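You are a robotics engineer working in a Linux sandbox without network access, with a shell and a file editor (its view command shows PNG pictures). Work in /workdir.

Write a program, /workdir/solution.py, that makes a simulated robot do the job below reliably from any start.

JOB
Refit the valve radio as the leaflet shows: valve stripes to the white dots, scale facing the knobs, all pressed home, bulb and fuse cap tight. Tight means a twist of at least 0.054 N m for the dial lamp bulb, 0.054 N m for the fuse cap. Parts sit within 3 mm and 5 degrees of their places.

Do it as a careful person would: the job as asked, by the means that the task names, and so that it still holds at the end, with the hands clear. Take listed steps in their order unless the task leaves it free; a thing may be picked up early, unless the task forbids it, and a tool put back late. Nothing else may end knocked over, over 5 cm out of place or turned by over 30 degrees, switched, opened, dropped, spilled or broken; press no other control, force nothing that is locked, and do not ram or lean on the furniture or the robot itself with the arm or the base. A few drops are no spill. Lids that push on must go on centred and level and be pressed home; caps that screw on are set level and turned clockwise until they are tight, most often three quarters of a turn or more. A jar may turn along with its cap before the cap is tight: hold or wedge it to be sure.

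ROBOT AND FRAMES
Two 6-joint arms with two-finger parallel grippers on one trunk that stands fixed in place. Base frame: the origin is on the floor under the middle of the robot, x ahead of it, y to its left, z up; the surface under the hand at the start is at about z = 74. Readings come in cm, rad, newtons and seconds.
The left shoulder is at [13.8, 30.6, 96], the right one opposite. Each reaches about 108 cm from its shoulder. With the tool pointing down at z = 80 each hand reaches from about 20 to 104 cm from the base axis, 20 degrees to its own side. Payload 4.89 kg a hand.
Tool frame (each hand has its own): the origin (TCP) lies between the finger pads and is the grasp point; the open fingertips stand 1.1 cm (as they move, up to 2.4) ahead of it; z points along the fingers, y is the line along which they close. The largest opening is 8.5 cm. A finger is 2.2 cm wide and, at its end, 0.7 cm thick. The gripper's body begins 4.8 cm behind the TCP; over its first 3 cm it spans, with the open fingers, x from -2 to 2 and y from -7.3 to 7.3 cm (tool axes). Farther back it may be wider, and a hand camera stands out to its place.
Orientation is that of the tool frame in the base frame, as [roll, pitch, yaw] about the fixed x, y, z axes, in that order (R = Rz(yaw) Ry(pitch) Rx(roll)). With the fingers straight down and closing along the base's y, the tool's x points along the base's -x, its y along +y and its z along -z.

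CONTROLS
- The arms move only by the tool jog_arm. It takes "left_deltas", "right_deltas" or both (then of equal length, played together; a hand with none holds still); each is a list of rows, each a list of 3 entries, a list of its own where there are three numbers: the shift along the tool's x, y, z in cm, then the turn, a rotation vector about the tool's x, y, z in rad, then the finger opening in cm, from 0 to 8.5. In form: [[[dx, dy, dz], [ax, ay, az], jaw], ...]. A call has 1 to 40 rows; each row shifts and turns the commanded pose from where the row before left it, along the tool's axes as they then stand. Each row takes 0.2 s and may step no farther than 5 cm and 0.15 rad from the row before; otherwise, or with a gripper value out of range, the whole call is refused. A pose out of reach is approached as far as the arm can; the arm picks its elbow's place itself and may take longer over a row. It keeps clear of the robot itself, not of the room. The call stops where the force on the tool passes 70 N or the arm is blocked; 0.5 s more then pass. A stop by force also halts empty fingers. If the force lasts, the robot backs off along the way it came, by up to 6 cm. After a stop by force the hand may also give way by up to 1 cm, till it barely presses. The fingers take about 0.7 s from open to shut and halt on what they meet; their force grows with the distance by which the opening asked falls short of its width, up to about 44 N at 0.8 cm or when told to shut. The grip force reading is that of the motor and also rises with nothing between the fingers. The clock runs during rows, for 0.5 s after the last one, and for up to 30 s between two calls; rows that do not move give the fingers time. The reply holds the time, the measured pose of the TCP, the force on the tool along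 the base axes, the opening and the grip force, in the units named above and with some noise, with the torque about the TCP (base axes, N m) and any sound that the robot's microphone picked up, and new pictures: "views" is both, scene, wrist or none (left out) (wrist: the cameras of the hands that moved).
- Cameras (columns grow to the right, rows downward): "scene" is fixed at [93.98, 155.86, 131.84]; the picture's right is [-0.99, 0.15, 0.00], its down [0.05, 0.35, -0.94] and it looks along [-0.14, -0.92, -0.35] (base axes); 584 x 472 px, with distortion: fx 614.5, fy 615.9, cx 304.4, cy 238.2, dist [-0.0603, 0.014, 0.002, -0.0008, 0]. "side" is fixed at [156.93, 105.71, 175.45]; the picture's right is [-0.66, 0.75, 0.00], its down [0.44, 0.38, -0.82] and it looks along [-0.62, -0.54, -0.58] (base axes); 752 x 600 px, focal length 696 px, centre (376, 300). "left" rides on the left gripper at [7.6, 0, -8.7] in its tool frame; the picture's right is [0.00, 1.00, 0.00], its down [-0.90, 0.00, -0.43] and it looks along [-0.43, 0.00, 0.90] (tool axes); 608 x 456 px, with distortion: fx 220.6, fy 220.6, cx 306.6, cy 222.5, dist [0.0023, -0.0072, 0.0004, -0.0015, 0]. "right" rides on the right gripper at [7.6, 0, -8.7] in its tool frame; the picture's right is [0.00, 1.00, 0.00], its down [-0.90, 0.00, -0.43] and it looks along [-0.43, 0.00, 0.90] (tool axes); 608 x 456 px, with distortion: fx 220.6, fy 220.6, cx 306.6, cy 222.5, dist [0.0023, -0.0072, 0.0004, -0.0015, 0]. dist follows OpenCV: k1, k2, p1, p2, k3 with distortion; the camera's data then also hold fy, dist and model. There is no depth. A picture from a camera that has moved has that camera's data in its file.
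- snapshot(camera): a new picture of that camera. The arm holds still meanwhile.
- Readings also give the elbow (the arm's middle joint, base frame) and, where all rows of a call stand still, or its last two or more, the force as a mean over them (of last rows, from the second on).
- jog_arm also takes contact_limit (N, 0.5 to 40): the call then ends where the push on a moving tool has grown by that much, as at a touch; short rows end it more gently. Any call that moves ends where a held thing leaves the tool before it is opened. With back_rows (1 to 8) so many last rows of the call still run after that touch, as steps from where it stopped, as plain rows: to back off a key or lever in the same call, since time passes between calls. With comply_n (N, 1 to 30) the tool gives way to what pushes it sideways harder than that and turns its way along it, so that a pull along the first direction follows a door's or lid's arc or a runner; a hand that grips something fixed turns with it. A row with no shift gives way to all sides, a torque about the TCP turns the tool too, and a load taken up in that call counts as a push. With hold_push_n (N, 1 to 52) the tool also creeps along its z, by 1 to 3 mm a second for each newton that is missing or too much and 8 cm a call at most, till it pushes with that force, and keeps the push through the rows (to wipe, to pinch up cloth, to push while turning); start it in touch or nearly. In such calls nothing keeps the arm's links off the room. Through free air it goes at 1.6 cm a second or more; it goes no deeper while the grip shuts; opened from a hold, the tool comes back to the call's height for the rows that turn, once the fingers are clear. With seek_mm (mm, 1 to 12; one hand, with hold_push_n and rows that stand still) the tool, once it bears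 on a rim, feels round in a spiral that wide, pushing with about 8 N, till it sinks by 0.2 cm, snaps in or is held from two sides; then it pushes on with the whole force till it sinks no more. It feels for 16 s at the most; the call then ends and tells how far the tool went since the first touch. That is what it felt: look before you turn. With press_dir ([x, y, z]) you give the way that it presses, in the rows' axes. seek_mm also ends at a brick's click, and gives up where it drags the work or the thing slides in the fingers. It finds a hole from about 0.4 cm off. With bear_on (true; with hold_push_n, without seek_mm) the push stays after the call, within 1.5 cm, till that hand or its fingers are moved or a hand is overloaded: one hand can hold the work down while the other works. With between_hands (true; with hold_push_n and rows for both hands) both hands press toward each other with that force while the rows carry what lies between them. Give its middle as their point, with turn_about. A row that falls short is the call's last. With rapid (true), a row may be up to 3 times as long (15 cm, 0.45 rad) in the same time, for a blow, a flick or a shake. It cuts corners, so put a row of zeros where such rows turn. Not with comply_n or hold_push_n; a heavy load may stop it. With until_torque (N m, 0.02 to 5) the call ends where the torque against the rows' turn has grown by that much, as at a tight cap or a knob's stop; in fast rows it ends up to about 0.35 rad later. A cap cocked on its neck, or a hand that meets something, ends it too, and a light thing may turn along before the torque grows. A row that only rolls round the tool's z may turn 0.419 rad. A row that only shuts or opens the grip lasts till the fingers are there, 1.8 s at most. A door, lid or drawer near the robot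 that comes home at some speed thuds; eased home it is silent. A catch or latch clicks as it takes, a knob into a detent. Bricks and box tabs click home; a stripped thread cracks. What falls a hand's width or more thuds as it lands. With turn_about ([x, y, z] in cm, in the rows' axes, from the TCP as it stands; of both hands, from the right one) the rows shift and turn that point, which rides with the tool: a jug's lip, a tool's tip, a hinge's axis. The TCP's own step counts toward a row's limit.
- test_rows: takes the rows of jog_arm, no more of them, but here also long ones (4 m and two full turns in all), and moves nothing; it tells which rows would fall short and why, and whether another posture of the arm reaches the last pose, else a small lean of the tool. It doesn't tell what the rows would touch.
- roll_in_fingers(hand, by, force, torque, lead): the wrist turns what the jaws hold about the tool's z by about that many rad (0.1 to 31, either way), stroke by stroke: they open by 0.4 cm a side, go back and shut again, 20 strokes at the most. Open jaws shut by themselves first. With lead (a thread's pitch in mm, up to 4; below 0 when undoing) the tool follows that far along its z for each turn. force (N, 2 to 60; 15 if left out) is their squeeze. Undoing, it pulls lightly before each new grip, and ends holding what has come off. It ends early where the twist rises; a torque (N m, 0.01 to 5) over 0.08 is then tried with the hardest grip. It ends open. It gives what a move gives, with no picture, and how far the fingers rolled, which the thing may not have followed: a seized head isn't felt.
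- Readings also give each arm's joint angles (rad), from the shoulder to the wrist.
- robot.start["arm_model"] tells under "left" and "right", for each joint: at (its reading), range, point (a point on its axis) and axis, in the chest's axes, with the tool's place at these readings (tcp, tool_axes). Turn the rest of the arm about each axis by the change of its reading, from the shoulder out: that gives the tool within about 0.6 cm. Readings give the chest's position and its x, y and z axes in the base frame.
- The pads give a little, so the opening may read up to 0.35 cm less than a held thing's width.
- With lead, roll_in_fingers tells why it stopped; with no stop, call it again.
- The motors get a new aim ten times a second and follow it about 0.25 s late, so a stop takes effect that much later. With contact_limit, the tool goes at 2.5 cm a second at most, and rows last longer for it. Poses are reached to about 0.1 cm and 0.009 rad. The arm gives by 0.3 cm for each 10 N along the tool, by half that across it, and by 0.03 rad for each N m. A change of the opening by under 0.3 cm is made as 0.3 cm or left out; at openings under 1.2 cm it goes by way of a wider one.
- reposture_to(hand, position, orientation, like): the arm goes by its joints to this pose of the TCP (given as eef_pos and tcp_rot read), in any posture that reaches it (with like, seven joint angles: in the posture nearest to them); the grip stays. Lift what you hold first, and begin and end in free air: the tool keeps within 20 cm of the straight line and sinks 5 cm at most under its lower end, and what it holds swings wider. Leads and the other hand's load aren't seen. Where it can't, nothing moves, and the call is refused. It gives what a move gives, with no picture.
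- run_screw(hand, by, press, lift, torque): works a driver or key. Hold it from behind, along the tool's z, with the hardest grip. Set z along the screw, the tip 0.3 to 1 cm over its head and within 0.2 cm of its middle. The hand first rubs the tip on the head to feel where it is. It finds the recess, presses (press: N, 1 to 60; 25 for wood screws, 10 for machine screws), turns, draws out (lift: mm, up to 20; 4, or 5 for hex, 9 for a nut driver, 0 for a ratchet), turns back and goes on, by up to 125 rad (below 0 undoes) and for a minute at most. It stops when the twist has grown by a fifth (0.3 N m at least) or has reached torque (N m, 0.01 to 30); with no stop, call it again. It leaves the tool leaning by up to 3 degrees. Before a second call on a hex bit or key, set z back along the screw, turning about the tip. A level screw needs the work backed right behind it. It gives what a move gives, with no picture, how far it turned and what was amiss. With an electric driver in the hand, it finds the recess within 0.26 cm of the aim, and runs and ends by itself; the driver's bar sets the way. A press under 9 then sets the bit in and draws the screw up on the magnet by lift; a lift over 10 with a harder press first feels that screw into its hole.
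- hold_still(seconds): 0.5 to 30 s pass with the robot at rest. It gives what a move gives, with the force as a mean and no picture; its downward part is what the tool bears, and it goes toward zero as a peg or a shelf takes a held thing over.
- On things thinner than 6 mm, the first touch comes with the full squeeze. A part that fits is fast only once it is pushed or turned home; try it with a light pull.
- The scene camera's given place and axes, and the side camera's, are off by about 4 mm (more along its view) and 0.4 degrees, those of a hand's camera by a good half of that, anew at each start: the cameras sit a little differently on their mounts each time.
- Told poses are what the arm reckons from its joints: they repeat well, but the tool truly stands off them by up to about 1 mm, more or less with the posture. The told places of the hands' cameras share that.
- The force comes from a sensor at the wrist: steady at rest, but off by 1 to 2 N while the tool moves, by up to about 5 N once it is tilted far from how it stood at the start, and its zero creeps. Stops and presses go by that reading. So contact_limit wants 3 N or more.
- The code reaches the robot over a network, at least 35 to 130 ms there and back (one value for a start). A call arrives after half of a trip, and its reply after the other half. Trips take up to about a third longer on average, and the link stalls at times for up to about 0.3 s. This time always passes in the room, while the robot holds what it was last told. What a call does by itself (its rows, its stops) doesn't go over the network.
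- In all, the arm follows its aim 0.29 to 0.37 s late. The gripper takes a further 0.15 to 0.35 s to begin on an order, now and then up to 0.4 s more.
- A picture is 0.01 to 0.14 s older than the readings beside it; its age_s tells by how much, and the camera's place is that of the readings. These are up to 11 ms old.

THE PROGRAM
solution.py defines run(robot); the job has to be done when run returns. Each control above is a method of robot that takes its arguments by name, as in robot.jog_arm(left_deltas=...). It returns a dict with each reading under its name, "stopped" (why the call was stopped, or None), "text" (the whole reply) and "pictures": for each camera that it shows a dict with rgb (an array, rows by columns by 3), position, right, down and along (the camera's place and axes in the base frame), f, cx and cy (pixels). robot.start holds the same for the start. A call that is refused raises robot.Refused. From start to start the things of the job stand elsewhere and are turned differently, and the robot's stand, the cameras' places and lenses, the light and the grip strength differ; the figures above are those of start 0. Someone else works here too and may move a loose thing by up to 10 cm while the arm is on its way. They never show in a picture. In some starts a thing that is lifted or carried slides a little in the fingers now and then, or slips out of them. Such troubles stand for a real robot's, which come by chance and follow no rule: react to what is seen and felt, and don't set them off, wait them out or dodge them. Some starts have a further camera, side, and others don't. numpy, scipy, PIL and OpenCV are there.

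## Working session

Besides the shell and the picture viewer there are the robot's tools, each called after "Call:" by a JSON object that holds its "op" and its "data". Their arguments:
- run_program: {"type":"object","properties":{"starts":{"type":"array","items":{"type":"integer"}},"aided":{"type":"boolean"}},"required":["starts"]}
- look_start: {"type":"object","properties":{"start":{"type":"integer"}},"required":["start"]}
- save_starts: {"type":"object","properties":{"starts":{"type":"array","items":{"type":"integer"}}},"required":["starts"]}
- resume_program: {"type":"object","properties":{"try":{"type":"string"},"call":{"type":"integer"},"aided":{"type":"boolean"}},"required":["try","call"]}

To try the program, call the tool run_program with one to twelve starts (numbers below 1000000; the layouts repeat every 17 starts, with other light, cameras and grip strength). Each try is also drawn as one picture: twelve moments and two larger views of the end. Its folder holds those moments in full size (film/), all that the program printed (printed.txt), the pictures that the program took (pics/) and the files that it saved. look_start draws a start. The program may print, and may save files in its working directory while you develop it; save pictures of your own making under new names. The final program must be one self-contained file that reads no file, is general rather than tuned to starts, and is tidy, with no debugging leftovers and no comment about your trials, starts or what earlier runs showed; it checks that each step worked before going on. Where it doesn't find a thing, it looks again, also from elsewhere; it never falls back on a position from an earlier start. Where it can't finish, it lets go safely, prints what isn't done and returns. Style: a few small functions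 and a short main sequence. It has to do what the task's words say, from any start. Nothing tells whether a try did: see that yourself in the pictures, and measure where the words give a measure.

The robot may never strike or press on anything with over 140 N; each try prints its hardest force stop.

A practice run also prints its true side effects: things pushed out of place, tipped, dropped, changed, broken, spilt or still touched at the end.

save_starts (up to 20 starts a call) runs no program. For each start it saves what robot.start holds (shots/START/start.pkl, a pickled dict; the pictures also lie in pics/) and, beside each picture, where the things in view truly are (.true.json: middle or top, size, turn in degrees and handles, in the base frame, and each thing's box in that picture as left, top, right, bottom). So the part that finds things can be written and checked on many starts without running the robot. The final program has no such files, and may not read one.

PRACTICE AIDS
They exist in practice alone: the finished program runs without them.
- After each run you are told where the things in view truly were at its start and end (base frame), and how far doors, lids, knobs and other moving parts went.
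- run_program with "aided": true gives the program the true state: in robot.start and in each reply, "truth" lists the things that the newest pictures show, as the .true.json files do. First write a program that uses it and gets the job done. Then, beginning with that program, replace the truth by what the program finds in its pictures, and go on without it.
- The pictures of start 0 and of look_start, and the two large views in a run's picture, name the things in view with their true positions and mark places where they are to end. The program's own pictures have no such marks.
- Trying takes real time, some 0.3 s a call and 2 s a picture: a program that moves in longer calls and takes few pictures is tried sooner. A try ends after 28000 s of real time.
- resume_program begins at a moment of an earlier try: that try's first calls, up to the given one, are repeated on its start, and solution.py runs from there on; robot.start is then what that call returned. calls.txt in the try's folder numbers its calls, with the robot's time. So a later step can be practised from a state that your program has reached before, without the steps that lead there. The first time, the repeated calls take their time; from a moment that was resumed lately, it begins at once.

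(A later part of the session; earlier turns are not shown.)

```bash
cd /workdir; cat src/70_handling.py
```

```text
# ---------------------------------------------------------------- deciding where a part goes next

def seat_move(bench, part, options):
    """The best of the grasps with which the part can go straight into its seat."""
    if part.kind.symmetry and not part.roll_known:
        return None
    if part.kind.symmetry and not part.kind.square:
        options = [replace(grasp, cost=grasp.cost + (1 + grasp.hold[1, 0]) / 2 * (part.kind.symmetry == 1))
                   for grasp in options if grasp.hold[2, 2] < -0.9]
    return next(pairings(bench.solids(part), bench.hand.side, [grasp for grasp in options if grasp.firm], bench.seats(part)), None)


def staging_move(bench, part, options, goals, onward, away, limit):
    """The best move to one of the goals; its cost, which must be below the limit, includes that of the onward moves from there."""
    side, solids, best, tried = bench.hand.side, bench.solids(part), None, []
    goals = [T for T in goals if bench.has_room(part, T, -0.8) and (away is None or np.linalg.norm(T[:3, 3] - away) > 12)]
    costs = np.array([1 + 0.2 * max(0, np.linalg.norm((T[:3, 3] - shoulder(side))[:2]) - 82) for T in goals])
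    for move in pairings(solids, side, options, goals, costs):
        if move.cost > limit or len(tried) > (5 if best else 14):
            break
        if not any(move.goal is T for T in tried):
            tried.append(move.goal)
            here = part.T, part.roll_known
            part.T, part.roll_known = move.goal, True
            further = grasps(solids, side, part)
            for step in onward:
                after = step(bench, part, further)
                if after and move.cost + after.cost < limit:
                    best, limit = replace(move, cost=move.cost + after.cost), move.cost + after.cost - 0.3
                if after:
                    break
            part.T, part.roll_known = here
    return best


def hole_move(bench, part, options, away=None, limit=20.0):
    """The same for standing the part in one of the trays' places."""
    holes = [T @ turn(Z * roll) for T in bench.stands(part) for roll in compass({"coil can": 4, "scale": 1}.get(part.name, 12))]
    if part.name == "capacitor" and not part.roll_known:
        options = [grasp for grasp in options if shows_pins(grasp)] or options
    return staging_move(bench, part, options, holes, [seat_move], away, limit)


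def shows_pins(grasp):
    eye = apply(grasp.hold, CAMERA[:3, 3])
    return np.hypot(eye[0], eye[1]) > 1.6 * eye[2]


def rest_move(bench, part, options, T, away=None, limit=20.0):
    """The same for laying the part, now at T, down elsewhere, turned about the upright only."""
    tilt = pose(rotation=T[:3, :3]) @ shift(z=-part.kind.height / 2)
    resting = shift(z=-min(apply(tilt, piece)[:, 2].min() for piece in part.kind.pieces)) @ tilt
    goals = [flat(*spot, yaw) @ resting for spot in bench.free_spots(part) for yaw in compass(12)]
    return staging_move(bench, part, options, goals, [seat_move, hole_move], away, limit)


def next_move(bench, part, options, T, away=None):
    """The first move on the cheapest way to the part's seat, and whether it ends there."""
    best = direct = seat_move(bench, part, options) if away is None else None
    if part.kind.pins or not best and not is_upright(T):
        best = hole_move(bench, part, options, away, best.cost - 1 if best else 20.0) or best
    if not (is_upright(T) and part.kind.pins):
        best = rest_move(bench, part, options, T, away, best.cost - 1.5 if best else 20.0) or best
    return best, best is direct


# ---------------------------------------------------------------- picking and placing

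def close_in(bench, part, grasp, views):
    """Brings the open fingers over the part and corrects its pose by one more picture; tells whether the grasp still has room."""
    hand = bench.hand
    hand.jaw = grasp.width + 2 * grasp.slack
    travel(bench, backed_off(part.T @ grasp.hold, HOVER))
    view = hand.look()
    bench.track(view)
    solids = bench.solids(part)
    T = refit(views + [view], part.kind, part.T, solids, rolling=False)[0]
    if gap(T, part.T)[0] > 0.6 or is_missing(view, part.kind, T, solids):
        raise Trouble("it is no longer where it was")
    part.T = T
    return approach_clearance(solids, hand.side, (T @ grasp.hold)[None], hand.jaw)[0] > -0.05


def pick(bench, part, grasp):
    """Lifts the part; tells whether it came free."""
    hand, tool = bench.hand, part.T @ grasp.hold
    hand.line(backed_off(tool, HOVER - 1), rest=1)
    hand.settle(backed_off(tool, HOVER - 1))
    if hand.play(between(hand.tool, backed_off(tool, 1.5), 0.5) + between(backed_off(tool, 1.5), tool, 0.25), contact_limit=6):
        hand.settle(tool)
    short = gap(hand.tool, tool)[0]
    if short < 0.35:
        hand.grip(grasp.width - 1.2)
    if short >= 0.35 or abs(hand.opening - grasp.width) > min(0.5, 0.7 * grasp.width):
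        part.snags += (tool,)
        hand.grip(grasp.width + 2 * grasp.slack)
        raise Trouble("the fingers did not close on it" if short < 0.35 else "the fingers met something on their way down")
    tool = backed_off(tool, short * (short > 0.1))
    bench.load, bench.grasp = part, replace(grasp, width=hand.opening, hold=inverse(part.T) @ tool, origin=tool)
    here, part.T = part.T, None
    if not hand.line(shift(z=1.6) @ tool, 0.3, contact_limit=10) and bench.is_holding():
        hand.line(tool, 0.3, contact_limit=6)
        let_go(bench, here)
        return False
    check_load(bench)
    hand.line(shift(z=HOVER) @ tool, 2.0)
    check_load(bench)
    return True


def check_load(bench):
    if not bench.is_holding():
        raise Trouble("it slipped out of the fingers")


def held_pose(view, kind, grasp):
    """Where the picture puts the held part, its height aside. It may have slid the way that is down, or was when it was taken."""
    start = view.tool @ inverse(grasp.hold)
    pivot = aimed(apply(view.tool, Z * (fingertip(grasp.width) - 1)), start[:3, 2], view.tool[:3, 1])
    ray, was_down = unit(pivot[:3, 3] - view.camera[:3, 3]), view.tool[:3, :3] @ -grasp.origin[2, :3]
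    slides = [(0.0, Z)] + list(itertools.product(np.arange(0.3, 1.6, 0.2), [-Z] + [was_down] * int(was_down[2] > -0.9)))
    fits = []
    for length, way in slides:
        place = lambda n, view=None: shift(*length * way) @ pivot @ shift(*n[:3]) @ turn((n[3], n[4], 0)) @ inverse(pivot) @ start
        n = fit_edges([view], kind.pieces, place, (0.01, 0.015, 0.015, 0.005, 0.005), (3, 2))[0]
        doubt = 4 * n[:3] @ n[:3] + (length > 0) * (0.15 + 0.03 * length + 0.1 * (way @ ray) ** 8)
        fits.append((edge_support(view, kind.pieces, place(n)) - doubt, shift(z=-length * way[2]) @ place(n)))
    return max(fits, key=lambda fit: fit[0])[1]


def measure_load(bench):
    """Corrects the hold, and the near fixtures, by a picture."""
    hand, part, grasp = bench.hand, bench.load, bench.grasp
    view, kind = hand.look(), part.kind
    check_load(bench)
    if min(kind.half) > 0.7:
        T = held_pose(view, kind, grasp)
        if kind.symmetry and not kind.square:
            roll = pin_roll([view], kind, T) if shows_pins(grasp) else stripe_roll([view], T) if kind.symmetry == 1 else None
            if roll is not None:
                T, part.roll_known = T @ turn(Z * roll), True
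        grasp.hold = inverse(T) @ view.tool
    bench.track(view)


def let_go(bench, T):
    hand = bench.hand
    bench.load.T, bench.load.rating, bench.load = T, 1.0, None
    hand.grip(bench.grasp.width + 0.8)
    hand.play(between(hand.tool, backed_off(hand.tool, 1.5), 0.75) + between(backed_off(hand.tool, 1.5), backed_off(hand.tool, HOVER), 2.5))


def give_way(hand, force, torque, axis):
    """A small level move that eases the side force on the tool, and the twist about the upright through the point axis."""
    sideways = (0.02 * force[:2] * (abs(force[:2]) > 0.8)).clip(-0.08, 0.08)
    if axis is None:
        return shift(*sideways)
    twist = torque[2] + np.cross(hand.tool[:3, 3] - axis, force)[2] / 100
    twisted = abs(twist) > 0.04 + 0.1 * np.hypot(*hand.tool[:2, 2])
    return shift(*axis) @ flat(*sideways, 0, np.clip(0.1 * twist * twisted, -0.02, 0.02)) @ shift(*-axis)


def ease_down(hand, home, limit, rim=0.0, axis=None):
    """Lowers the tool toward the height home, giving way, till it snaps in or pushes with the limit. It is slow near home and rim.

    Gives the height over home at which it ends, and the way from the TCP to where it then bears."""
    snaps = hand.snaps
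    for count in range(70):
        force, torque, height = hand.force - hand.zero[0], hand.torque - hand.zero[1], hand.tool[2, 3] - home
        room = height if height < rim - 0.45 else height - rim
        if force[2] > limit or height < -0.7 or hand.snaps > snaps and force[2] > 10:
            break
        eased = give_way(hand, force, torque, axis) @ hand.tool
        if force[2] < 1.5 and room > 0.6:
            hand.line(shift(z=0.3 - room) @ eased, 0.2, rest=1, contact_limit=4)
        else:
            strained = count < 30 and (gap(eased, hand.tool)[1] > 0.01 or np.linalg.norm(force[:2]) > 4)
            hand.line(shift(z=-0.03 if strained else -np.clip(0.025 * (limit + 1 - force[2]), 0.1, 0.25)) @ eased, rest=1)
    for _ in range(3):
        if hand.force[2] - hand.zero[0][2] > 4:
            hand.line(shift(z=0.028 * (hand.force[2] - hand.zero[0][2] - 2)) @ hand.tool, rest=1)
    return height, 100 * np.cross(Z, torque) / max(force[2], 1)


def hover(hand, tool):
    """Brings the tool to the pose from above, or as near as it gets without touching."""
    above = shift(z=max(0.0, hand.tool[2, 3] - tool[2, 3])) @ tool
    if hand.play(between(hand.tool, above, 1.0) + between(above, tool, 0.3) + [tool], contact_limit=5):
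        hand.settle(tool)
    else:
        hand.line(shift(z=0.4) @ hand.tool)
    hand.tare()


def feel_socket(bench, home):
    """Feels the pins into their holes, with a twist each way for a round part; tells whether they went in."""
    hand, kind = bench.hand, bench.load.kind
    sunk = hand.seek()
    level = max(hand.tool[2, 3] + sunk, home + bench.load.depth) - 0.42
    for twist in (0.2, -0.4) * (not kind.square):
        if hand.tool[2, 3] > level:
            axis = shift(*(hand.tool @ inverse(bench.grasp.hold))[:3, 3])
            turns = [axis @ turn(Z * angle) @ inverse(axis) @ hand.tool for angle in np.linspace(0, twist, 1 + int(abs(twist) / 0.033))]
            if not hand.bear([hand.tool] * 5 + turns, 9, until_torque=0.15) or hand.tool[2, 3] < level + 0.15:
                hand.seek()
    return hand.tool[2, 3] < level


def probes(bench, goal, keyed):
    """Offsets (x, y, roll) to try in turn where the held part does not find its place at once."""
    kind, grasp = bench.load.kind, bench.grasp
    across = unit((goal @ grasp.hold)[:3, 1] * (1, 1, 0))
    along = np.cross(Z, across)
    sizes = [(Z, roll) for roll in {1: (0.3,), 2: (0.4, 0.8, 1.2, 1.55)}[kind.symmetry]] if keyed and not kind.square else []
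    sizes += [(across, 0.15), (along, 0.15)] * (kind.half[0] > 5) + [(along, 0.3), (across, 0.3)]
    sizes += [(along, 0.75), (along, 1.2)] * int(grasp.origin[2, :3] @ (goal @ grasp.hold)[2, :3] < 0.9)
    offsets = [sign * size * way for way, size in sizes for sign in (1, -1)]
    tools = np.array([nudged(goal, offset) @ grasp.hold for offset in offsets])
    room = approach_clearance(bench.solids(), bench.hand.side, shift(z=0.5) @ tools, grasp.width + 0.6)
    return [offset for offset, free in zip(offsets, room) if free > -0.1]


def set_in(bench, goal, depth, free, touch, push):
    """Feels the held part into the place at goal, where a miss would stop it depth higher, and pushes it down.

    It may sit lower in the fingers than is known. The scale tries away from an end that is caught."""
    hand, kind, hold = bench.hand, bench.load.kind, bench.grasp.hold
    keyed = len(kind.pins) > 1 and bench.covers("deck", goal[:3, 3])
    home, offset, around = (goal @ hold)[2, 3], np.zeros(3), probes(bench, goal, keyed)
    for _ in range(len(around) + 4):
        hover(hand, shift(z=free) @ nudged(goal, offset) @ hold)
        end = 0.0
        if keyed:
            is_in = feel_socket(bench, home)
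        else:
            height, lever = ease_down(hand, home, touch, depth)
            is_in, end = -0.6 < height < depth - 0.45 or not depth, lever @ goal[:3, 0] * (kind.half[0] > 5)
            if height >= depth - 0.45 > 0 and kind.half[0] < 5:
                hand.seek()
                is_in = "sank" in hand.stopped and hand.tool[2, 3] > home - 0.6
        check_load(bench)
        if is_in:
            ease_down(hand, home, push, axis=(hand.tool @ inverse(hold))[:3, 3] if keyed else None)
            return
        free = max(free, hand.tool[2, 3] - home + 0.4)
        hand.line(shift(z=home + free - hand.tool[2, 3]) @ hand.tool, 0.5)
        if abs(end) <= 5 and not around:
            break
        offset = offset - 0.14 * np.sign(end) * goal[:3, 0] if abs(end) > 5 else around.pop(0)
    raise Trouble("it did not go in")


def from_above(bench, part, height, opening, rolls=(0,), tilt=0.0):
    """A roomy tool pose that has the fingertips at this height of the seated part, or None."""
    side, solids = bench.hand.side, bench.solids(*[other for other in bench.parts if other.place == part.place])
    tools = np.array([bench.seats(part)[0] @ flat(0, 0, height, yaw) @ turn(X * (np.pi + tilt)) @ shift(z=-fingertip(opening))
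                      for yaw in compass(36)])
    room = np.min([approach_clearance(solids, side, tools @ turn(Z * roll), opening) for roll in rolls], 0)
    wrist = backward(side, np.r_[tools, [bench.hand.tool]])[0][:, 5]
    room[wrist[:-1] - max(rolls) < -ROLL_LIMIT] = -1
    return tools[np.argmax(np.where(room > 0, room.clip(None, 1.0), -9) - 0.05 * abs(wrist[:-1] - wrist[-1]))] if room.max() > 0 else None


def feel_for(bench, part, goal, to_seat):
    """The numbers for set_in: depth, free height, touch and push force."""
    if to_seat:
        return part.depth, part.free, part.touch, part.touch if not part.pressed else 27 if bench.grasp.hold[2, 2] < -0.8 else 18
    sunk = 4.3 if part.name == "scale" else bench.floor(goal[None, :3, 3])[0] - goal[2, 3]
    return (sunk, sunk + 0.4, 3, 3) if sunk > 0.5 else (0, 0.6, 2.2, 2.2)


def deliver(bench, move, to_seat, away=None):
    """Takes the held part to the move's goal, or to another one if it turns out to sit otherwise in the fingers."""
    part, hand, solids = bench.load, bench.hand, bench.solids()
    for _ in range(3):
        frame = "deck" if to_seat else "tray" if bench.covers("tray", move.goal[:3, 3]) else "rack"
        feel, local = feel_for(bench, part, move.goal, to_seat), inverse(bench.frames[frame]) @ move.goal
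        travel(bench, shift(z=feel[1] + 1.7) @ move.goal @ bench.grasp.hold)
        if feel[0]:
            measure_load(bench)
        goal = bench.frames[frame] @ local
        if not part.kind.square and not (to_seat and part.kind.symmetry):
            goal = goal @ turn(Z * yaw_of(move.hold @ inverse(bench.grasp.hold)))
        tool = goal @ bench.grasp.hold
        if gap(tool, hand.tool)[1] < 0.3 and approach_clearance(solids, hand.side, tool[None], move.width + 0.6)[0] > -0.1:
            set_in(bench, goal, *feel)
            let_go(bench, goal)
            return to_seat
        move, to_seat = next_move(bench, part, [bench.grasp], goal, away)
        if move is None:
            break
    raise Trouble("there is no place to which this hold can take it")


def put_back(bench):
    """Sets the held part down where it was taken from."""
    hand, part, grasp = bench.hand, bench.load, bench.grasp
    goal = grasp.origin @ inverse(grasp.hold)
    feel = feel_for(bench, part, goal, gap(goal, bench.seats(part)[0])[0] < 1.5)
    travel(bench, shift(z=feel[1] + 1.7) @ grasp.origin)
    try:
        set_in(bench, goal, *feel)
    except Trouble:
        ease_down(hand, grasp.origin[2, 3], 3)
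    let_go(bench, goal)


# ---------------------------------------------------------------- freeing a part that can't be grasped

def drag_tool(bench, part, start, stroke):
    """A pose in which the shut fingertips bear on the lying part's top, and which stays clear over the stroke."""
    kind, side = part.kind, bench.hand.side
    point = apply(start, Z * (kind.height / 2 + (0.6 if len(kind.bands) < 2 else -0.6) * bool(kind.pins)))
    point[2] = 2 * point[2] - bench.floor(point)
    if not kind.square and abs(unit(stroke) @ start[:3, 2]) < 0.5:
        point -= unit(stroke) * min(0.5, np.linalg.norm(stroke) / 4)
    for tilts, yaws, near in (((0, 15, 30, 45), 24, 0.0), (range(20, 62, 2), 96, 0.7 * kind.square)):
        leans = [turn(Y * -np.radians(tilt)) @ turn(X * np.pi) @ shift(1.1 * (tilt > 0), 0, -fingertip(0)) @ turn(Z * camera)
                 for tilt in tilts for camera in (0, np.pi)]
        spot = point + near * unit((shoulder(side) - point) * (1, 1, 0))
        tools = (np.array([flat(*spot, yaw) for yaw in compass(yaws)])[:, None] @ leans).reshape(-1, 4, 4)
        for share in (0, 0.5, 1):
            tools = tools[approach_clearance(bench.solids(part), side, shift(*stroke * share - 0.15 * Z) @ tools, 0.0) > 0]
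        if len(tools):
            room = np.min([approach_clearance(bench.solids(part), side, shift(*stroke * share) @ tools, 0.0) for share in (0, 1)], 0)
            costs = np.arccos(-tools[:, 2, 2].clip(-1, 1)) + 0.3 * abs(tools[:, :3, 1] @ start[:3, 2]) + 2 * (0.5 - room).clip(0)
            return tools[(costs + strain(backward(side, tools)[0]) / 3).argmin()]
    return None


def drag_ways(bench, part):
    """Lists of one or two straight legs, along and across the part or the rack, the shortest first."""
    own = np.arctan2(part.T[1, 2], part.T[0, 2])
    askew = (yaw_of(bench.frames["rack"]) - own + np.pi / 4) % (np.pi / 2) - np.pi / 4
    yaws = [own] + [own + askew] * int(abs(askew) > 0.03 and (part.kind.square or abs(askew) < 0.3))
    yaws += [yaw + np.pi / 2 for yaw in yaws] * part.kind.square
    both_ways = lambda *lengths: [0] + [sign * length for length in lengths for sign in (1, -1)]
    steps = itertools.product(both_ways(0.8, 1.5, 2.5, 4), both_ways(1.5, 3, 5, 7, 10, 13, 16, 19, 22, 25))
    for (a, b), yaw in itertools.product(sorted(steps, key=lambda step: 2.5 * abs(step[0]) + abs(step[1]))[1:], yaws):
        across, along = a * heading(yaw + np.pi / 2), b * heading(yaw)
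        yield from [[across, along], [along, across]] if a and b else [[across + along]]


def drag_plan(bench, part):
    """The tool's pose, its stroke and the part's shift for the first leg of the shortest drag after which it can be grasped."""
    solids = bench.solids(part)
    gearing = lambda leg: 1 if part.kind.square or abs(unit(leg) @ part.T[:3, 2]) > 0.5 else 2
    has_room = functools.cache(lambda *offset: bench.has_room(part, shift(*offset) @ part.T, 0.3))
    is_free = functools.cache(lambda *offset: any(grasp.slack > 0.3 for grasp in grasps(solids, bench.hand.side, replace(part, T=shift(*offset) @ part.T))))
    for legs in drag_ways(bench, part):
        stops = np.cumsum([0 * Z] + legs, 0)
        way = [T[:3, 3].round(1) for A, B in zip(stops, stops[1:]) for T in between(shift(*A), shift(*B), 1.5)]
        if bench.on_table(part.middle + stops[-1]) and all(has_room(*offset) for offset in way) and is_free(*way[-1]):
            strokes = [leg * gearing(leg) * min(1, (10 if gearing(leg) == 1 else 1.6) / np.linalg.norm(leg)) for leg in legs]
            tools = [drag_tool(bench, part, shift(*stop) @ part.T, stroke) for stop, stroke in zip(stops, strokes)]
            if all(tool is not None for tool in tools):
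                return tools[0], strokes[0], strokes[0] / gearing(legs[0])
    return None


def drag(bench, part, tool, stroke, result):
    hand = bench.hand
    hand.jaw = 0.0
    travel(bench, shift(z=3) @ tool)
    hand.line(shift(z=0.6) @ tool, 1.0, rest=1)
    hand.tare()
    if hand.line(shift(z=-0.5) @ tool, 0.1, contact_limit=3):
        raise Trouble("the fingertips did not find it")
    end = shift(*stroke) @ hand.tool
    hand.bear([hand.tool] * 3 + between(hand.tool, end, max(0.2, np.linalg.norm(stroke) / 30)) + [end] * 2, 3.5)
    part.T, part.roll_known = shift(*result) @ part.T, False
    hand.play(between(hand.tool, shift(z=0.6) @ hand.tool, 0.2) + [shift(z=3) @ hand.tool])


def in_the_way(bench, part):
    """Of the loose parts round it that were not moved for it yet, the nearest that can be grasped, or else the nearest of all."""
    apart = lambda other: np.linalg.norm((other.middle - part.middle)[:2])
    others = [other for other in bench.parts if other.T is not None and not other.fitted and other not in (part, *part.cleared)]
    others = sorted((other for other in others if apart(other) < 25), key=apart)
    return next((other for other in others if grasps(bench.solids(other), bench.hand.side, other)), others[0] if others else None)


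def advance(bench, part, away=None):
    """Handles the part once: drags it free, clears a neighbour away or carries it on. Tells whether it is in its seat."""
    views = inspect(bench, part)
    for _ in range(3):
        options = grasps(bench.solids(part), bench.hand.side, part)
        move, to_seat = next_move(bench, part, options, part.T, away)
        if not move or close_in(bench, part, move, views):
            break
    if move and pick(bench, part, move):
        return deliver(bench, move, to_seat, away)
    if move and gap(part.T, bench.seats(part)[0])[0] > 1.0:
        raise Trouble("it is held fast")
    if move:
        return True
    plan = None if is_upright(part.T) or len(options) > 30 else drag_plan(bench, part)
    if plan:
        drag(bench, part, *plan)
        return False
    other = in_the_way(bench, part) if away is None else None
    if other is None:
        raise Trouble("the fingers can't get at it")
    before = other.middle
    advance(bench, other, part.middle)
    part.cleared += (other,) * int(np.linalg.norm(other.middle - before) > 10.5)
    return False
```

```bash
cd /workdir; cat src/80_main.py src/25_hand.py src/35_models.py
```

```text
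# ---------------------------------------------------------------- making a part fast, and the main sequence

def press_home(bench, part):
    """Presses on the part's top with shut fingers, lightly where it only has to be felt."""
    hand, tools = bench.hand, (from_above(bench, part, part.kind.height, 0.0, tilt=tilt) for tilt in (0, 0.15, 0.3))
    tool = next((tool for tool in tools if tool is not None), None)
    if tool is None:
        raise Trouble("the hand has no room over it")
    hand.line(shift(z=max(0.0, tool[2, 3] + 2.5 - hand.tool[2, 3])) @ hand.tool)
    hand.grip(0.0)
    travel(bench, shift(z=2.5) @ tool)
    hover(hand, shift(z=1.3) @ tool)
    snaps = hand.snaps
    height, _ = ease_down(hand, tool[2, 3], 12 if part.pressed else 5)
    if part.pressed and height < 1.0:
        height, _ = ease_down(hand, tool[2, 3], 45)
    hand.line(shift(z=3) @ tool, 1.0)
    if hand.snaps == snaps and not -0.4 < height < 0.22:
        raise Trouble("it does not sit home")


def final_twist(hand, width):
    """Turns on slowly; tells whether the measured twist got well over what counts as tight."""
    hand.tare()
    hand.grip(width - 0.3)
    for _ in range(16):
        hand.play([hand.tool @ turn(Z * 0.03)] * 2)
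        if hand.torque[2] - hand.zero[1][2] > 0.1:
            return True
    return False


def screw_tight(bench, part):
    """Screws in the part that rests on its holder, in strokes as long as the room round it allows."""
    hand, kind, width = bench.hand, part.kind, part.kind.widths[0]
    for stroke in (2.6, 2.0, 1.5, 1.1, 0.7):
        tool = from_above(bench, part, kind.grip[1] - 0.9, width + 1.0, np.arange(-0.1, stroke + 0.6, 0.15))
        if tool is not None:
            break
    else:
        raise Trouble("the hand has no room to turn it")
    hand.jaw = width + 1.2
    travel(bench, shift(z=HOVER) @ tool)
    if likeness([hand.look()], kind, bench.seats(part)[0]) < 0.15:
        raise Trouble("it does not stand on its holder")
    if not hand.line(tool, 1.0, rest=1, contact_limit=6):
        raise Trouble("the fingers met something on their way down")
    hand.settle(tool)
    hand.jaw, tight = width + 0.9, False
    for _ in range(int(34 / stroke)):
        part.screwed += hand.roll(stroke)
        tight = bool(hand.stopped) and part.screwed > 6 and final_twist(hand, width)
        if tight or hand.stopped:
            break
        hand.grip(width + 0.9)
        hand.line(shift(z=hand.tool[2, 3] - tool[2, 3]) @ tool, rest=1)
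    hand.grip(width + 1.0)
    hand.line(shift(z=HOVER) @ hand.tool, 2.0)
    if not tight:
        raise Trouble("it did not get tight")


def recover(bench):
    """Gets the hand empty and clear after a step went wrong."""
    hand, part = bench.hand, bench.load
    hand.play([hand.tool])
    if bench.is_holding():
        move = hole_move(bench, part, [bench.grasp])
        with contextlib.suppress(Trouble):
            if move:
                deliver(bench, move, False, away=np.zeros(3))
        if bench.is_holding():
            put_back(bench)
    elif part:
        part.T, bench.load = lying(part.kind, *hand.tool[:2, 3], TABLE_Z + min(part.kind.half), 0), None
    hand.line(backed_off(hand.tool, max(0.0, 86 - hand.tool[2, 3])), 1.5)


def make_fast(bench, part, snapped):
    if part.name in ("bulb", "fuse cap"):
        screw_tight(bench, part)
    elif not snapped:
        press_home(bench, part)


def fit(bench, part):
    """Takes the part to its place step by step, and recovers from what goes wrong on the way."""
    troubles = 0
    for _ in range(20):
        try:
            if bench.load:
                recover(bench)
            snaps = bench.hand.snaps
            if advance(bench, part):
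                make_fast(bench, part, bench.hand.snaps > snaps)
                part.fitted = True
                return
        except Trouble as trouble:
            print(f"{part.name}: {trouble}")
            troubles += 1
            with contextlib.suppress(Trouble):
                recover(bench)
                if troubles % 3 == 0:
                    survey(bench)
    raise Trouble(f"the {part.name} could not be fitted")


def withdraw(bench):
    """Sets down what the hand still holds, and lifts it clear."""
    hand = bench.hand
    if bench.is_holding():
        ease_down(hand, TABLE_Z, 3)
        let_go(bench, None)
    hand.line(raised(hand.side, hand.tool, 100))


def run(robot):
    bench = None
    try:
        bench = overview([Hand(robot, "left"), Hand(robot, "right")])
        calibrate(bench)
        survey(bench)
        for part in bench.parts:
            fit(bench, part)
    except Trouble as trouble:
        print(f"Stopped: {trouble}.")
    if bench:
        withdraw(bench)
    print("Not fitted:", ", ".join(part.name for part in (bench.parts if bench else leaflet_parts()) if not part.fitted) or "nothing")


# ---------------------------------------------------------------- moving one hand

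def between(A, B, step=4.5, angle=0.14):
    """Poses on the straight way from A (left out) to B."""
    distance, turned = gap(A, B)
    count = int(max(1, np.ceil(distance / step), np.ceil(turned / angle)))
    rotation = rotvec(inverse(A) @ B)
    return [pose(A[:3, 3] + (B - A)[:3, 3] * k, (A @ turn(rotation * k))[:3, :3]) for k in np.arange(1, count + 1) / count]


class Hand:
    def __init__(self, robot, name):
        self.robot, self.name, self.side = robot, name, 1 if name == "left" else -1
        self.mount, self.grey = np.eye(4), None
        self.snaps = 0
        self.read(robot.start)
        self.jaw, self.zero = self.opening, (self.force, self.torque)

    def read(self, reply):
        self.reply, self.stopped = reply, reply.get("stopped") or "out of reach" * ("out of reach" in reply["text"])
        self.snaps += "snap" in "".join(line for line in reply["text"].splitlines() if line.startswith("heard"))
        reading = lambda key: np.array(reply[f"{self.name}_{key}"], float)
        self.tool = pose(reading("eef_pos"), Rotation.from_euler("xyz", reading("tcp_rot")).as_matrix())
        self.opening, self.squeeze = float(reading("opening")), float(reading("grasp_force"))
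        self.force, self.torque = reading("wrist_force"), reading("torque")

    def order(self, control, **arguments):
        try:
            self.read(getattr(self.robot, control)(**arguments))
        except self.robot.Refused as refusal:
            raise Trouble(f"the robot refused a move ({refusal})") from refusal

    def play(self, poses, **options):
        """Runs the tool through the poses; tells whether it got through without a stop."""
        poses = [T for A, B in zip([self.tool] + poses, poses) for T in between(A, B, 4.9, 0.148)]
        steps = [inverse(A) @ B for A, B in zip([self.tool] + poses, poses)]
        rows = [[step[:3, 3].tolist(), rotvec(step).tolist(), min(float(self.jaw), 8.5)] for step in steps]
        for first in range(0, len(rows), 40):
            self.order("jog_arm", **{f"{self.name}_deltas": rows[first:first + 40]}, **options)
            if self.stopped:
                return False
        return True

    def line(self, goal, step=4.5, rest=0, **options):
        return self.play(between(self.tool, goal, step) + [goal] * rest, **options)

    def settle(self, goal):
        """Takes out what is left of the way to the goal."""
        for _ in range(3):
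            distance, angle = gap(self.tool, goal)
            if distance < 0.06 and angle < 0.004:
                break
            self.line(pose(0.75 * goal[:3, 3] + 0.25 * self.tool[:3, 3], goal[:3, :3]), rest=1)

    def grip(self, jaw):
        self.jaw = max(jaw, 0.0)
        self.play([self.tool])

    def roll(self, angle):
        """One stroke of a screwing turn; gives how far the fingers got."""
        self.order("roll_in_fingers", hand=self.name, by=angle, force=20, torque=0.07, lead=2)
        return self.reply["fingers rolled"]

    def tare(self):
        """Takes the readings at rest as those of a tool that touches nothing."""
        self.order("hold_still", seconds=0.5)
        self.zero = self.force, self.torque

    def bear(self, poses, force, **options):
        """Runs through the poses while pushing straight down."""
        return self.play(poses, hold_push_n=max(1.0, force + self.zero[0][2]), press_dir=(-self.tool[2, :3]).tolist(), **options)

    def seek(self):
        """Feels round for a hole under the held part; gives how far the tool sank after its first touch."""
        self.bear([self.tool] * 3, 10, seek_mm=4)
        return -self.reply.get(f"the {self.name} tool went since the first touch", (0, 0, 0))[2]

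    def look(self):
        picture = self.robot.snapshot(camera=self.name)["pictures"][self.name]
        return View(picture, self, self.tool, self.opening)


# ---------------------------------------------------------------- shapes

def lathe(profile, x=0.0, y=0.0, sides=32):
    """The corners of a round convex piece, from its (z, radius) profile."""
    return np.array([(x + r * np.cos(a), y + r * np.sin(a), z) for z, r in profile for a in compass(sides)])


def faces(x, y, z, bevel=0.0):
    """A block as six pieces, so that its inner edges count too."""
    spans = [(low + bevel, high - bevel) for low, high in (x, y, z)]
    return [corners(*spans[:axis], (end,), *spans[axis + 1:]) for axis in range(3) for end in (x, y, z)[axis]]


def patch(x, y, width, depth):
    return corners((x - width / 2, x + width / 2), (y - depth / 2, y + depth / 2), (0,))


def disc(x, y, radius):
    return lathe([(0, radius)], x, y)


def area(x, y, width, depth, step=0.25):
    """Points that fill a rectangle."""
    spread = lambda middle, size: middle + np.linspace(-size / 2, size / 2, int(size / step) + 2)
    return corners(spread(x, width), spread(y, depth), (0,))


def border(x, y, width, depth):
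    points = area(x, y, width, depth)
    return points[np.maximum(abs(points[:, 0] - x) / width, abs(points[:, 1] - y) / depth) > 0.499]


def spots(places, radius):
    return np.concatenate([lathe([(0, radius), (0, radius / 2)], x, y, 12) for x, y in places])


def rings(places, radius):
    return np.concatenate([disc(x, y, radius) for x, y in places])


# ---------------------------------------------------------------- the parts

PIN = 1.3


@dataclass(eq=False)
class Kind:
    """A part's shape. Its frame has the origin at the foot and z up its axis; a valve's stripe faces -y."""
    pieces: list
    half: tuple  # half widths along x and y
    bands: tuple  # the sides: (materials, from z, to z)
    top: tuple  # the end: (materials, radius of a ring that has them)
    grip: tuple  # the stretch of the axis that the pads may hold
    symmetry: int = 0  # how many rolls are alike; 0 for any
    pins: tuple = ()
    square: bool = False
    widths: tuple = None  # where the pads hold it, along x, y and z

    def __post_init__(self):
        self.height = max(piece[:, 2].max() for piece in self.pieces)
        self.widths = (*(self.widths or 2 * np.array(self.half)), self.height)


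def pinned(body, pins, **rest):
    return Kind(body + [lathe([(0, 0.07), (0.15, 0.12), (PIN, 0.12)], x, y, 8) for x, y in pins], pins=pins, **rest)


def valve(base, glass, radius, height):
    body = [lathe([(PIN, 1.42), (3.3, 1.42)]),
            lathe([(3.3, radius - 0.1), (3.55, radius), (height - 1.15, radius), (height - 0.4, 0.73 * radius), (height, 0.27)])]
    return pinned(body, ((0, 0.95), (0, -0.65), (0.8, 0), (-0.8, 0)), half=(radius, radius), symmetry=1,
                  bands=((base, PIN, 3.3), (glass, 3.3, height - 0.5)), top=((glass, 0.6),), grip=(1.6, height - 1.15))


BLACK, METAL = "black dusk", "table grey silver paper brass"
KINDS = {
    "mixer": valve(BLACK, "red", 1.32, 7.28),
    "detector": valve(BLACK, "gold", 1.32, 7.28),
    "amplifier": valve(BLACK, "grey", 1.32, 7.28),
    "output": valve("brown", BLACK, 1.47, 8.45),
    "rectifier": valve("brown", METAL, 1.49, 9.08),
    "capacitor": pinned([lathe([(PIN, 1.53), (6.95, 1.53), (7.05, 1.43)])], ((0.6, 0), (-0.6, 0)), half=(1.53, 1.53),
                        bands=(("blue", PIN, 7.05),), top=((METAL, 0.7),), grip=(2.0, 6.9), symmetry=2),
    "coil can": pinned(faces((-1.48, 1.48), (-1.48, 1.48), (PIN, 6.75), 0.1), tuple(itertools.product((0.7, -0.7), repeat=2)),
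                       half=(1.48, 1.48), bands=(("silver grey", PIN, 6.75),), top=(("silver grey", 1.0),), grip=(2.0, 6.7),
                       symmetry=4, square=True),
    "plug": pinned(faces((-1.37, 1.37), (-1.0, 1.0), (PIN, 3.4), 0.1), ((0.45, 0), (-0.45, 0)), half=(1.37, 1.0),
                   bands=(("green", PIN, 3.4),), top=(("green", 0.6),), grip=(1.5, 3.3), symmetry=2, square=True),
    "bulb": Kind([lathe([(0, 0.25), (0.1, 0.36), (0.95, 0.36)]), lathe([(0.95, 0.57), (2.4, 0.65), (2.87, 0.25)])],
                 half=(0.62, 0.62), bands=(("amber", 0.95, 2.7),), top=(("amber", 0.3),), grip=(1.2, 2.5)),
    "aerial": pinned([lathe([(PIN, 0.75), (4.24, 0.75)]), lathe([(4.24, 0.44), (9.6, 0.44)]), lathe([(9.6, 0.52), (10.0, 0.52)])],
                     ((0, 0),), half=(0.75, 0.75), bands=((BLACK + " brown", PIN, 4.24),), top=(), grip=(4.6, 9.4),
                     widths=(1.0, 1.0)),
    "screening can": Kind([lathe([(0, 2.0), (6.34, 2.0), (6.68, 1.71)]), lathe([(6.69, 0.88)])], half=(2.0, 2.0),
                          bands=(), top=((METAL, 1.3), (BLACK, 0.5)), grip=(2.0, 6.3)),
    "knob": Kind([lathe([(0, 1.52), (1.56, 1.52), (1.78, 1.32)]), lathe([(1.79, 0.9)])], half=(1.52, 1.52),
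                 bands=(), top=(("brass", 1.12), ("ochre wood", 0.5)), grip=(0.2, 1.56)),
    "fuse cap": Kind([lathe([(0, 1.11), (2.35, 1.11)]), lathe([(2.36, 1.04)])], half=(1.11, 1.11),
                     bands=((BLACK, 0, 2.35),), top=(("black table grey", 0.6),), grip=(0.5, 2.35)),
    "fuse": Kind([lathe([(0, 0.29), (3.2, 0.29)]), lathe([(3.21, 0.28)])], half=(0.29, 0.29),
                 bands=(), top=(), grip=(0.5, 3.2)),
    "scale": Kind(faces((-9.9, 9.9), (-0.2, 0.2), (0, 10.0)), half=(9.9, 0.2), bands=(), top=(), grip=(5.0, 10.0),
                  symmetry=1, square=True),
}

# The deck's frame: x along the valve row toward the mixer, y from the knobs to the scale, z = 0 on the deck.
VALVE_X = {"rectifier": -13.0, "output": -6.5, "detector": 0.0, "amplifier": 6.5, "mixer": 13.0}
VALVE_Y = -1.25
PLATES = [(-4.8, 5.2), (2.5, 5.2), (9.0, 5.2)]
FUSE_HOLDER, LAMP_HOLDER, SHAFTS = (-14.0, -8.0), (15.0, 5.2), [(0.0, -8.2), (6.5, -8.2), (13.0, -8.2)]
DECK_MARKS = ([disc(x, VALVE_Y, 1.54) for x in (-13.0, -6.5, 0.0)] + [patch(x, y, 3.4, 3.4) for x, y in PLATES]
              + [patch(-7.5, -8.0, 3.2, 2.4), patch(-15.0, 9.5, 2.2, 2.2)]
              + [patch(x, -4.6, 4.4, 1.0) for x in VALVE_X.values()] + [disc(x, -3.55, 0.22) for x in VALVE_X.values()])
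BROWN_PLACES = PLATES + [(x, VALVE_Y) for x in (-13.0, -6.5, 0.0)] + [(-7.5, -8.0)]
DECK_LOOK = [("brown", DECK_Z, spots(BROWN_PLACES, 1.1), 1.0), ("brown", DECK_Z, rings(BROWN_PLACES, 2.9), -1.0),
             ("red", DECK_Z, area(13, -4.6, 3.6, 0.4), 0.3), ("gold amber ochre", DECK_Z, area(0, -4.6, 3.6, 0.4), 0.3)]

# The rack is the wooden tray with the holes, the tray the one with the scale. Their frames lie in the middle of their tops.
RACK_HOLES = [(x, y) for x in (6.3, 0.0, -6.3) for y in (-3.5, 4.0, 11.5) if (x, y) != (-6.3, 11.5)]
RACK_FLAT = (-3.0, -8.5, 0.0)
AERIAL_HOLE, PLUG_HOLE, BULB_HOLE = (-6.3, 11.5), (2.0, -11.0), (-6.0, -5.0)
KNOB_PLACES = [(-6.0, 5.5), (-0.5, 5.5), (-3.5, 0.25)]
CAN_PLACES, FUSE_PLACE, CAP_PLACE, SCALE_PLACE = [(-6.0, 11.5), (0.0, 11.5)], (-1.0, -5.0), (-3.5, -11.0), (5.2, 0.0)
RACK_MARKS = [disc(x, y, 1.08) for x, y in RACK_HOLES] + [disc(*PLUG_HOLE, 0.72), patch(0, 0, 18, 30) + [0, 0, -0.01]]
TRAY_MARKS = [disc(*BULB_HOLE, 0.5), patch(0, 0, 18, 30)]


def wood_look(z, width, depth):
    return [("wood", z, area(0, 0, width - 1, depth - 1, 0.5), 0.3), ("wood", z, border(0, 0, width - 1.5, depth - 1.5), 0.4),
            ("wood", z, border(0, 0, width + 1.5, depth + 1.5), -0.7)]


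RACK_LOOK = wood_look(RACK_Z, 18, 30) + [("wood", RACK_Z, spots(RACK_HOLES, 0.7), -0.7), ("wood", RACK_Z, rings(RACK_HOLES, 2.4), 0.7)]
TRAY_LOOK = wood_look(TRAY_Z, 18, 30) + [("wood", 78.0, spots(KNOB_PLACES + [CAP_PLACE], 0.9), -0.7),
                                          ("wood", TRAY_Z, area(-3.5, -5, 8, 4), 0.7)]
SPARE_LOOK, SPARE_MARKS = wood_look(TRAY_Z, 15, 28), [patch(0, 0, 15, 28)]

LEAFLET_SHEET = turn(X * np.radians(57))
LEAFLET_MARKS = [apply(LEAFLET_SHEET, patch(0, 15, 42, 30))]
LEAFLET_LOOK = ([("paper", TABLE_Z, area(0, 1.5, 40, 1), 1.0), ("paper", TABLE_Z, area(0, -2, 40, 1), -1.0)]
                + [("paper", TABLE_Z + z, area(side * x, 0.65 * z, 0.5, 1), weight)
                   for z in (0, 8, 16) for side in (1, -1) for x, weight in ((20, 0.15), (23, -0.15))])
```

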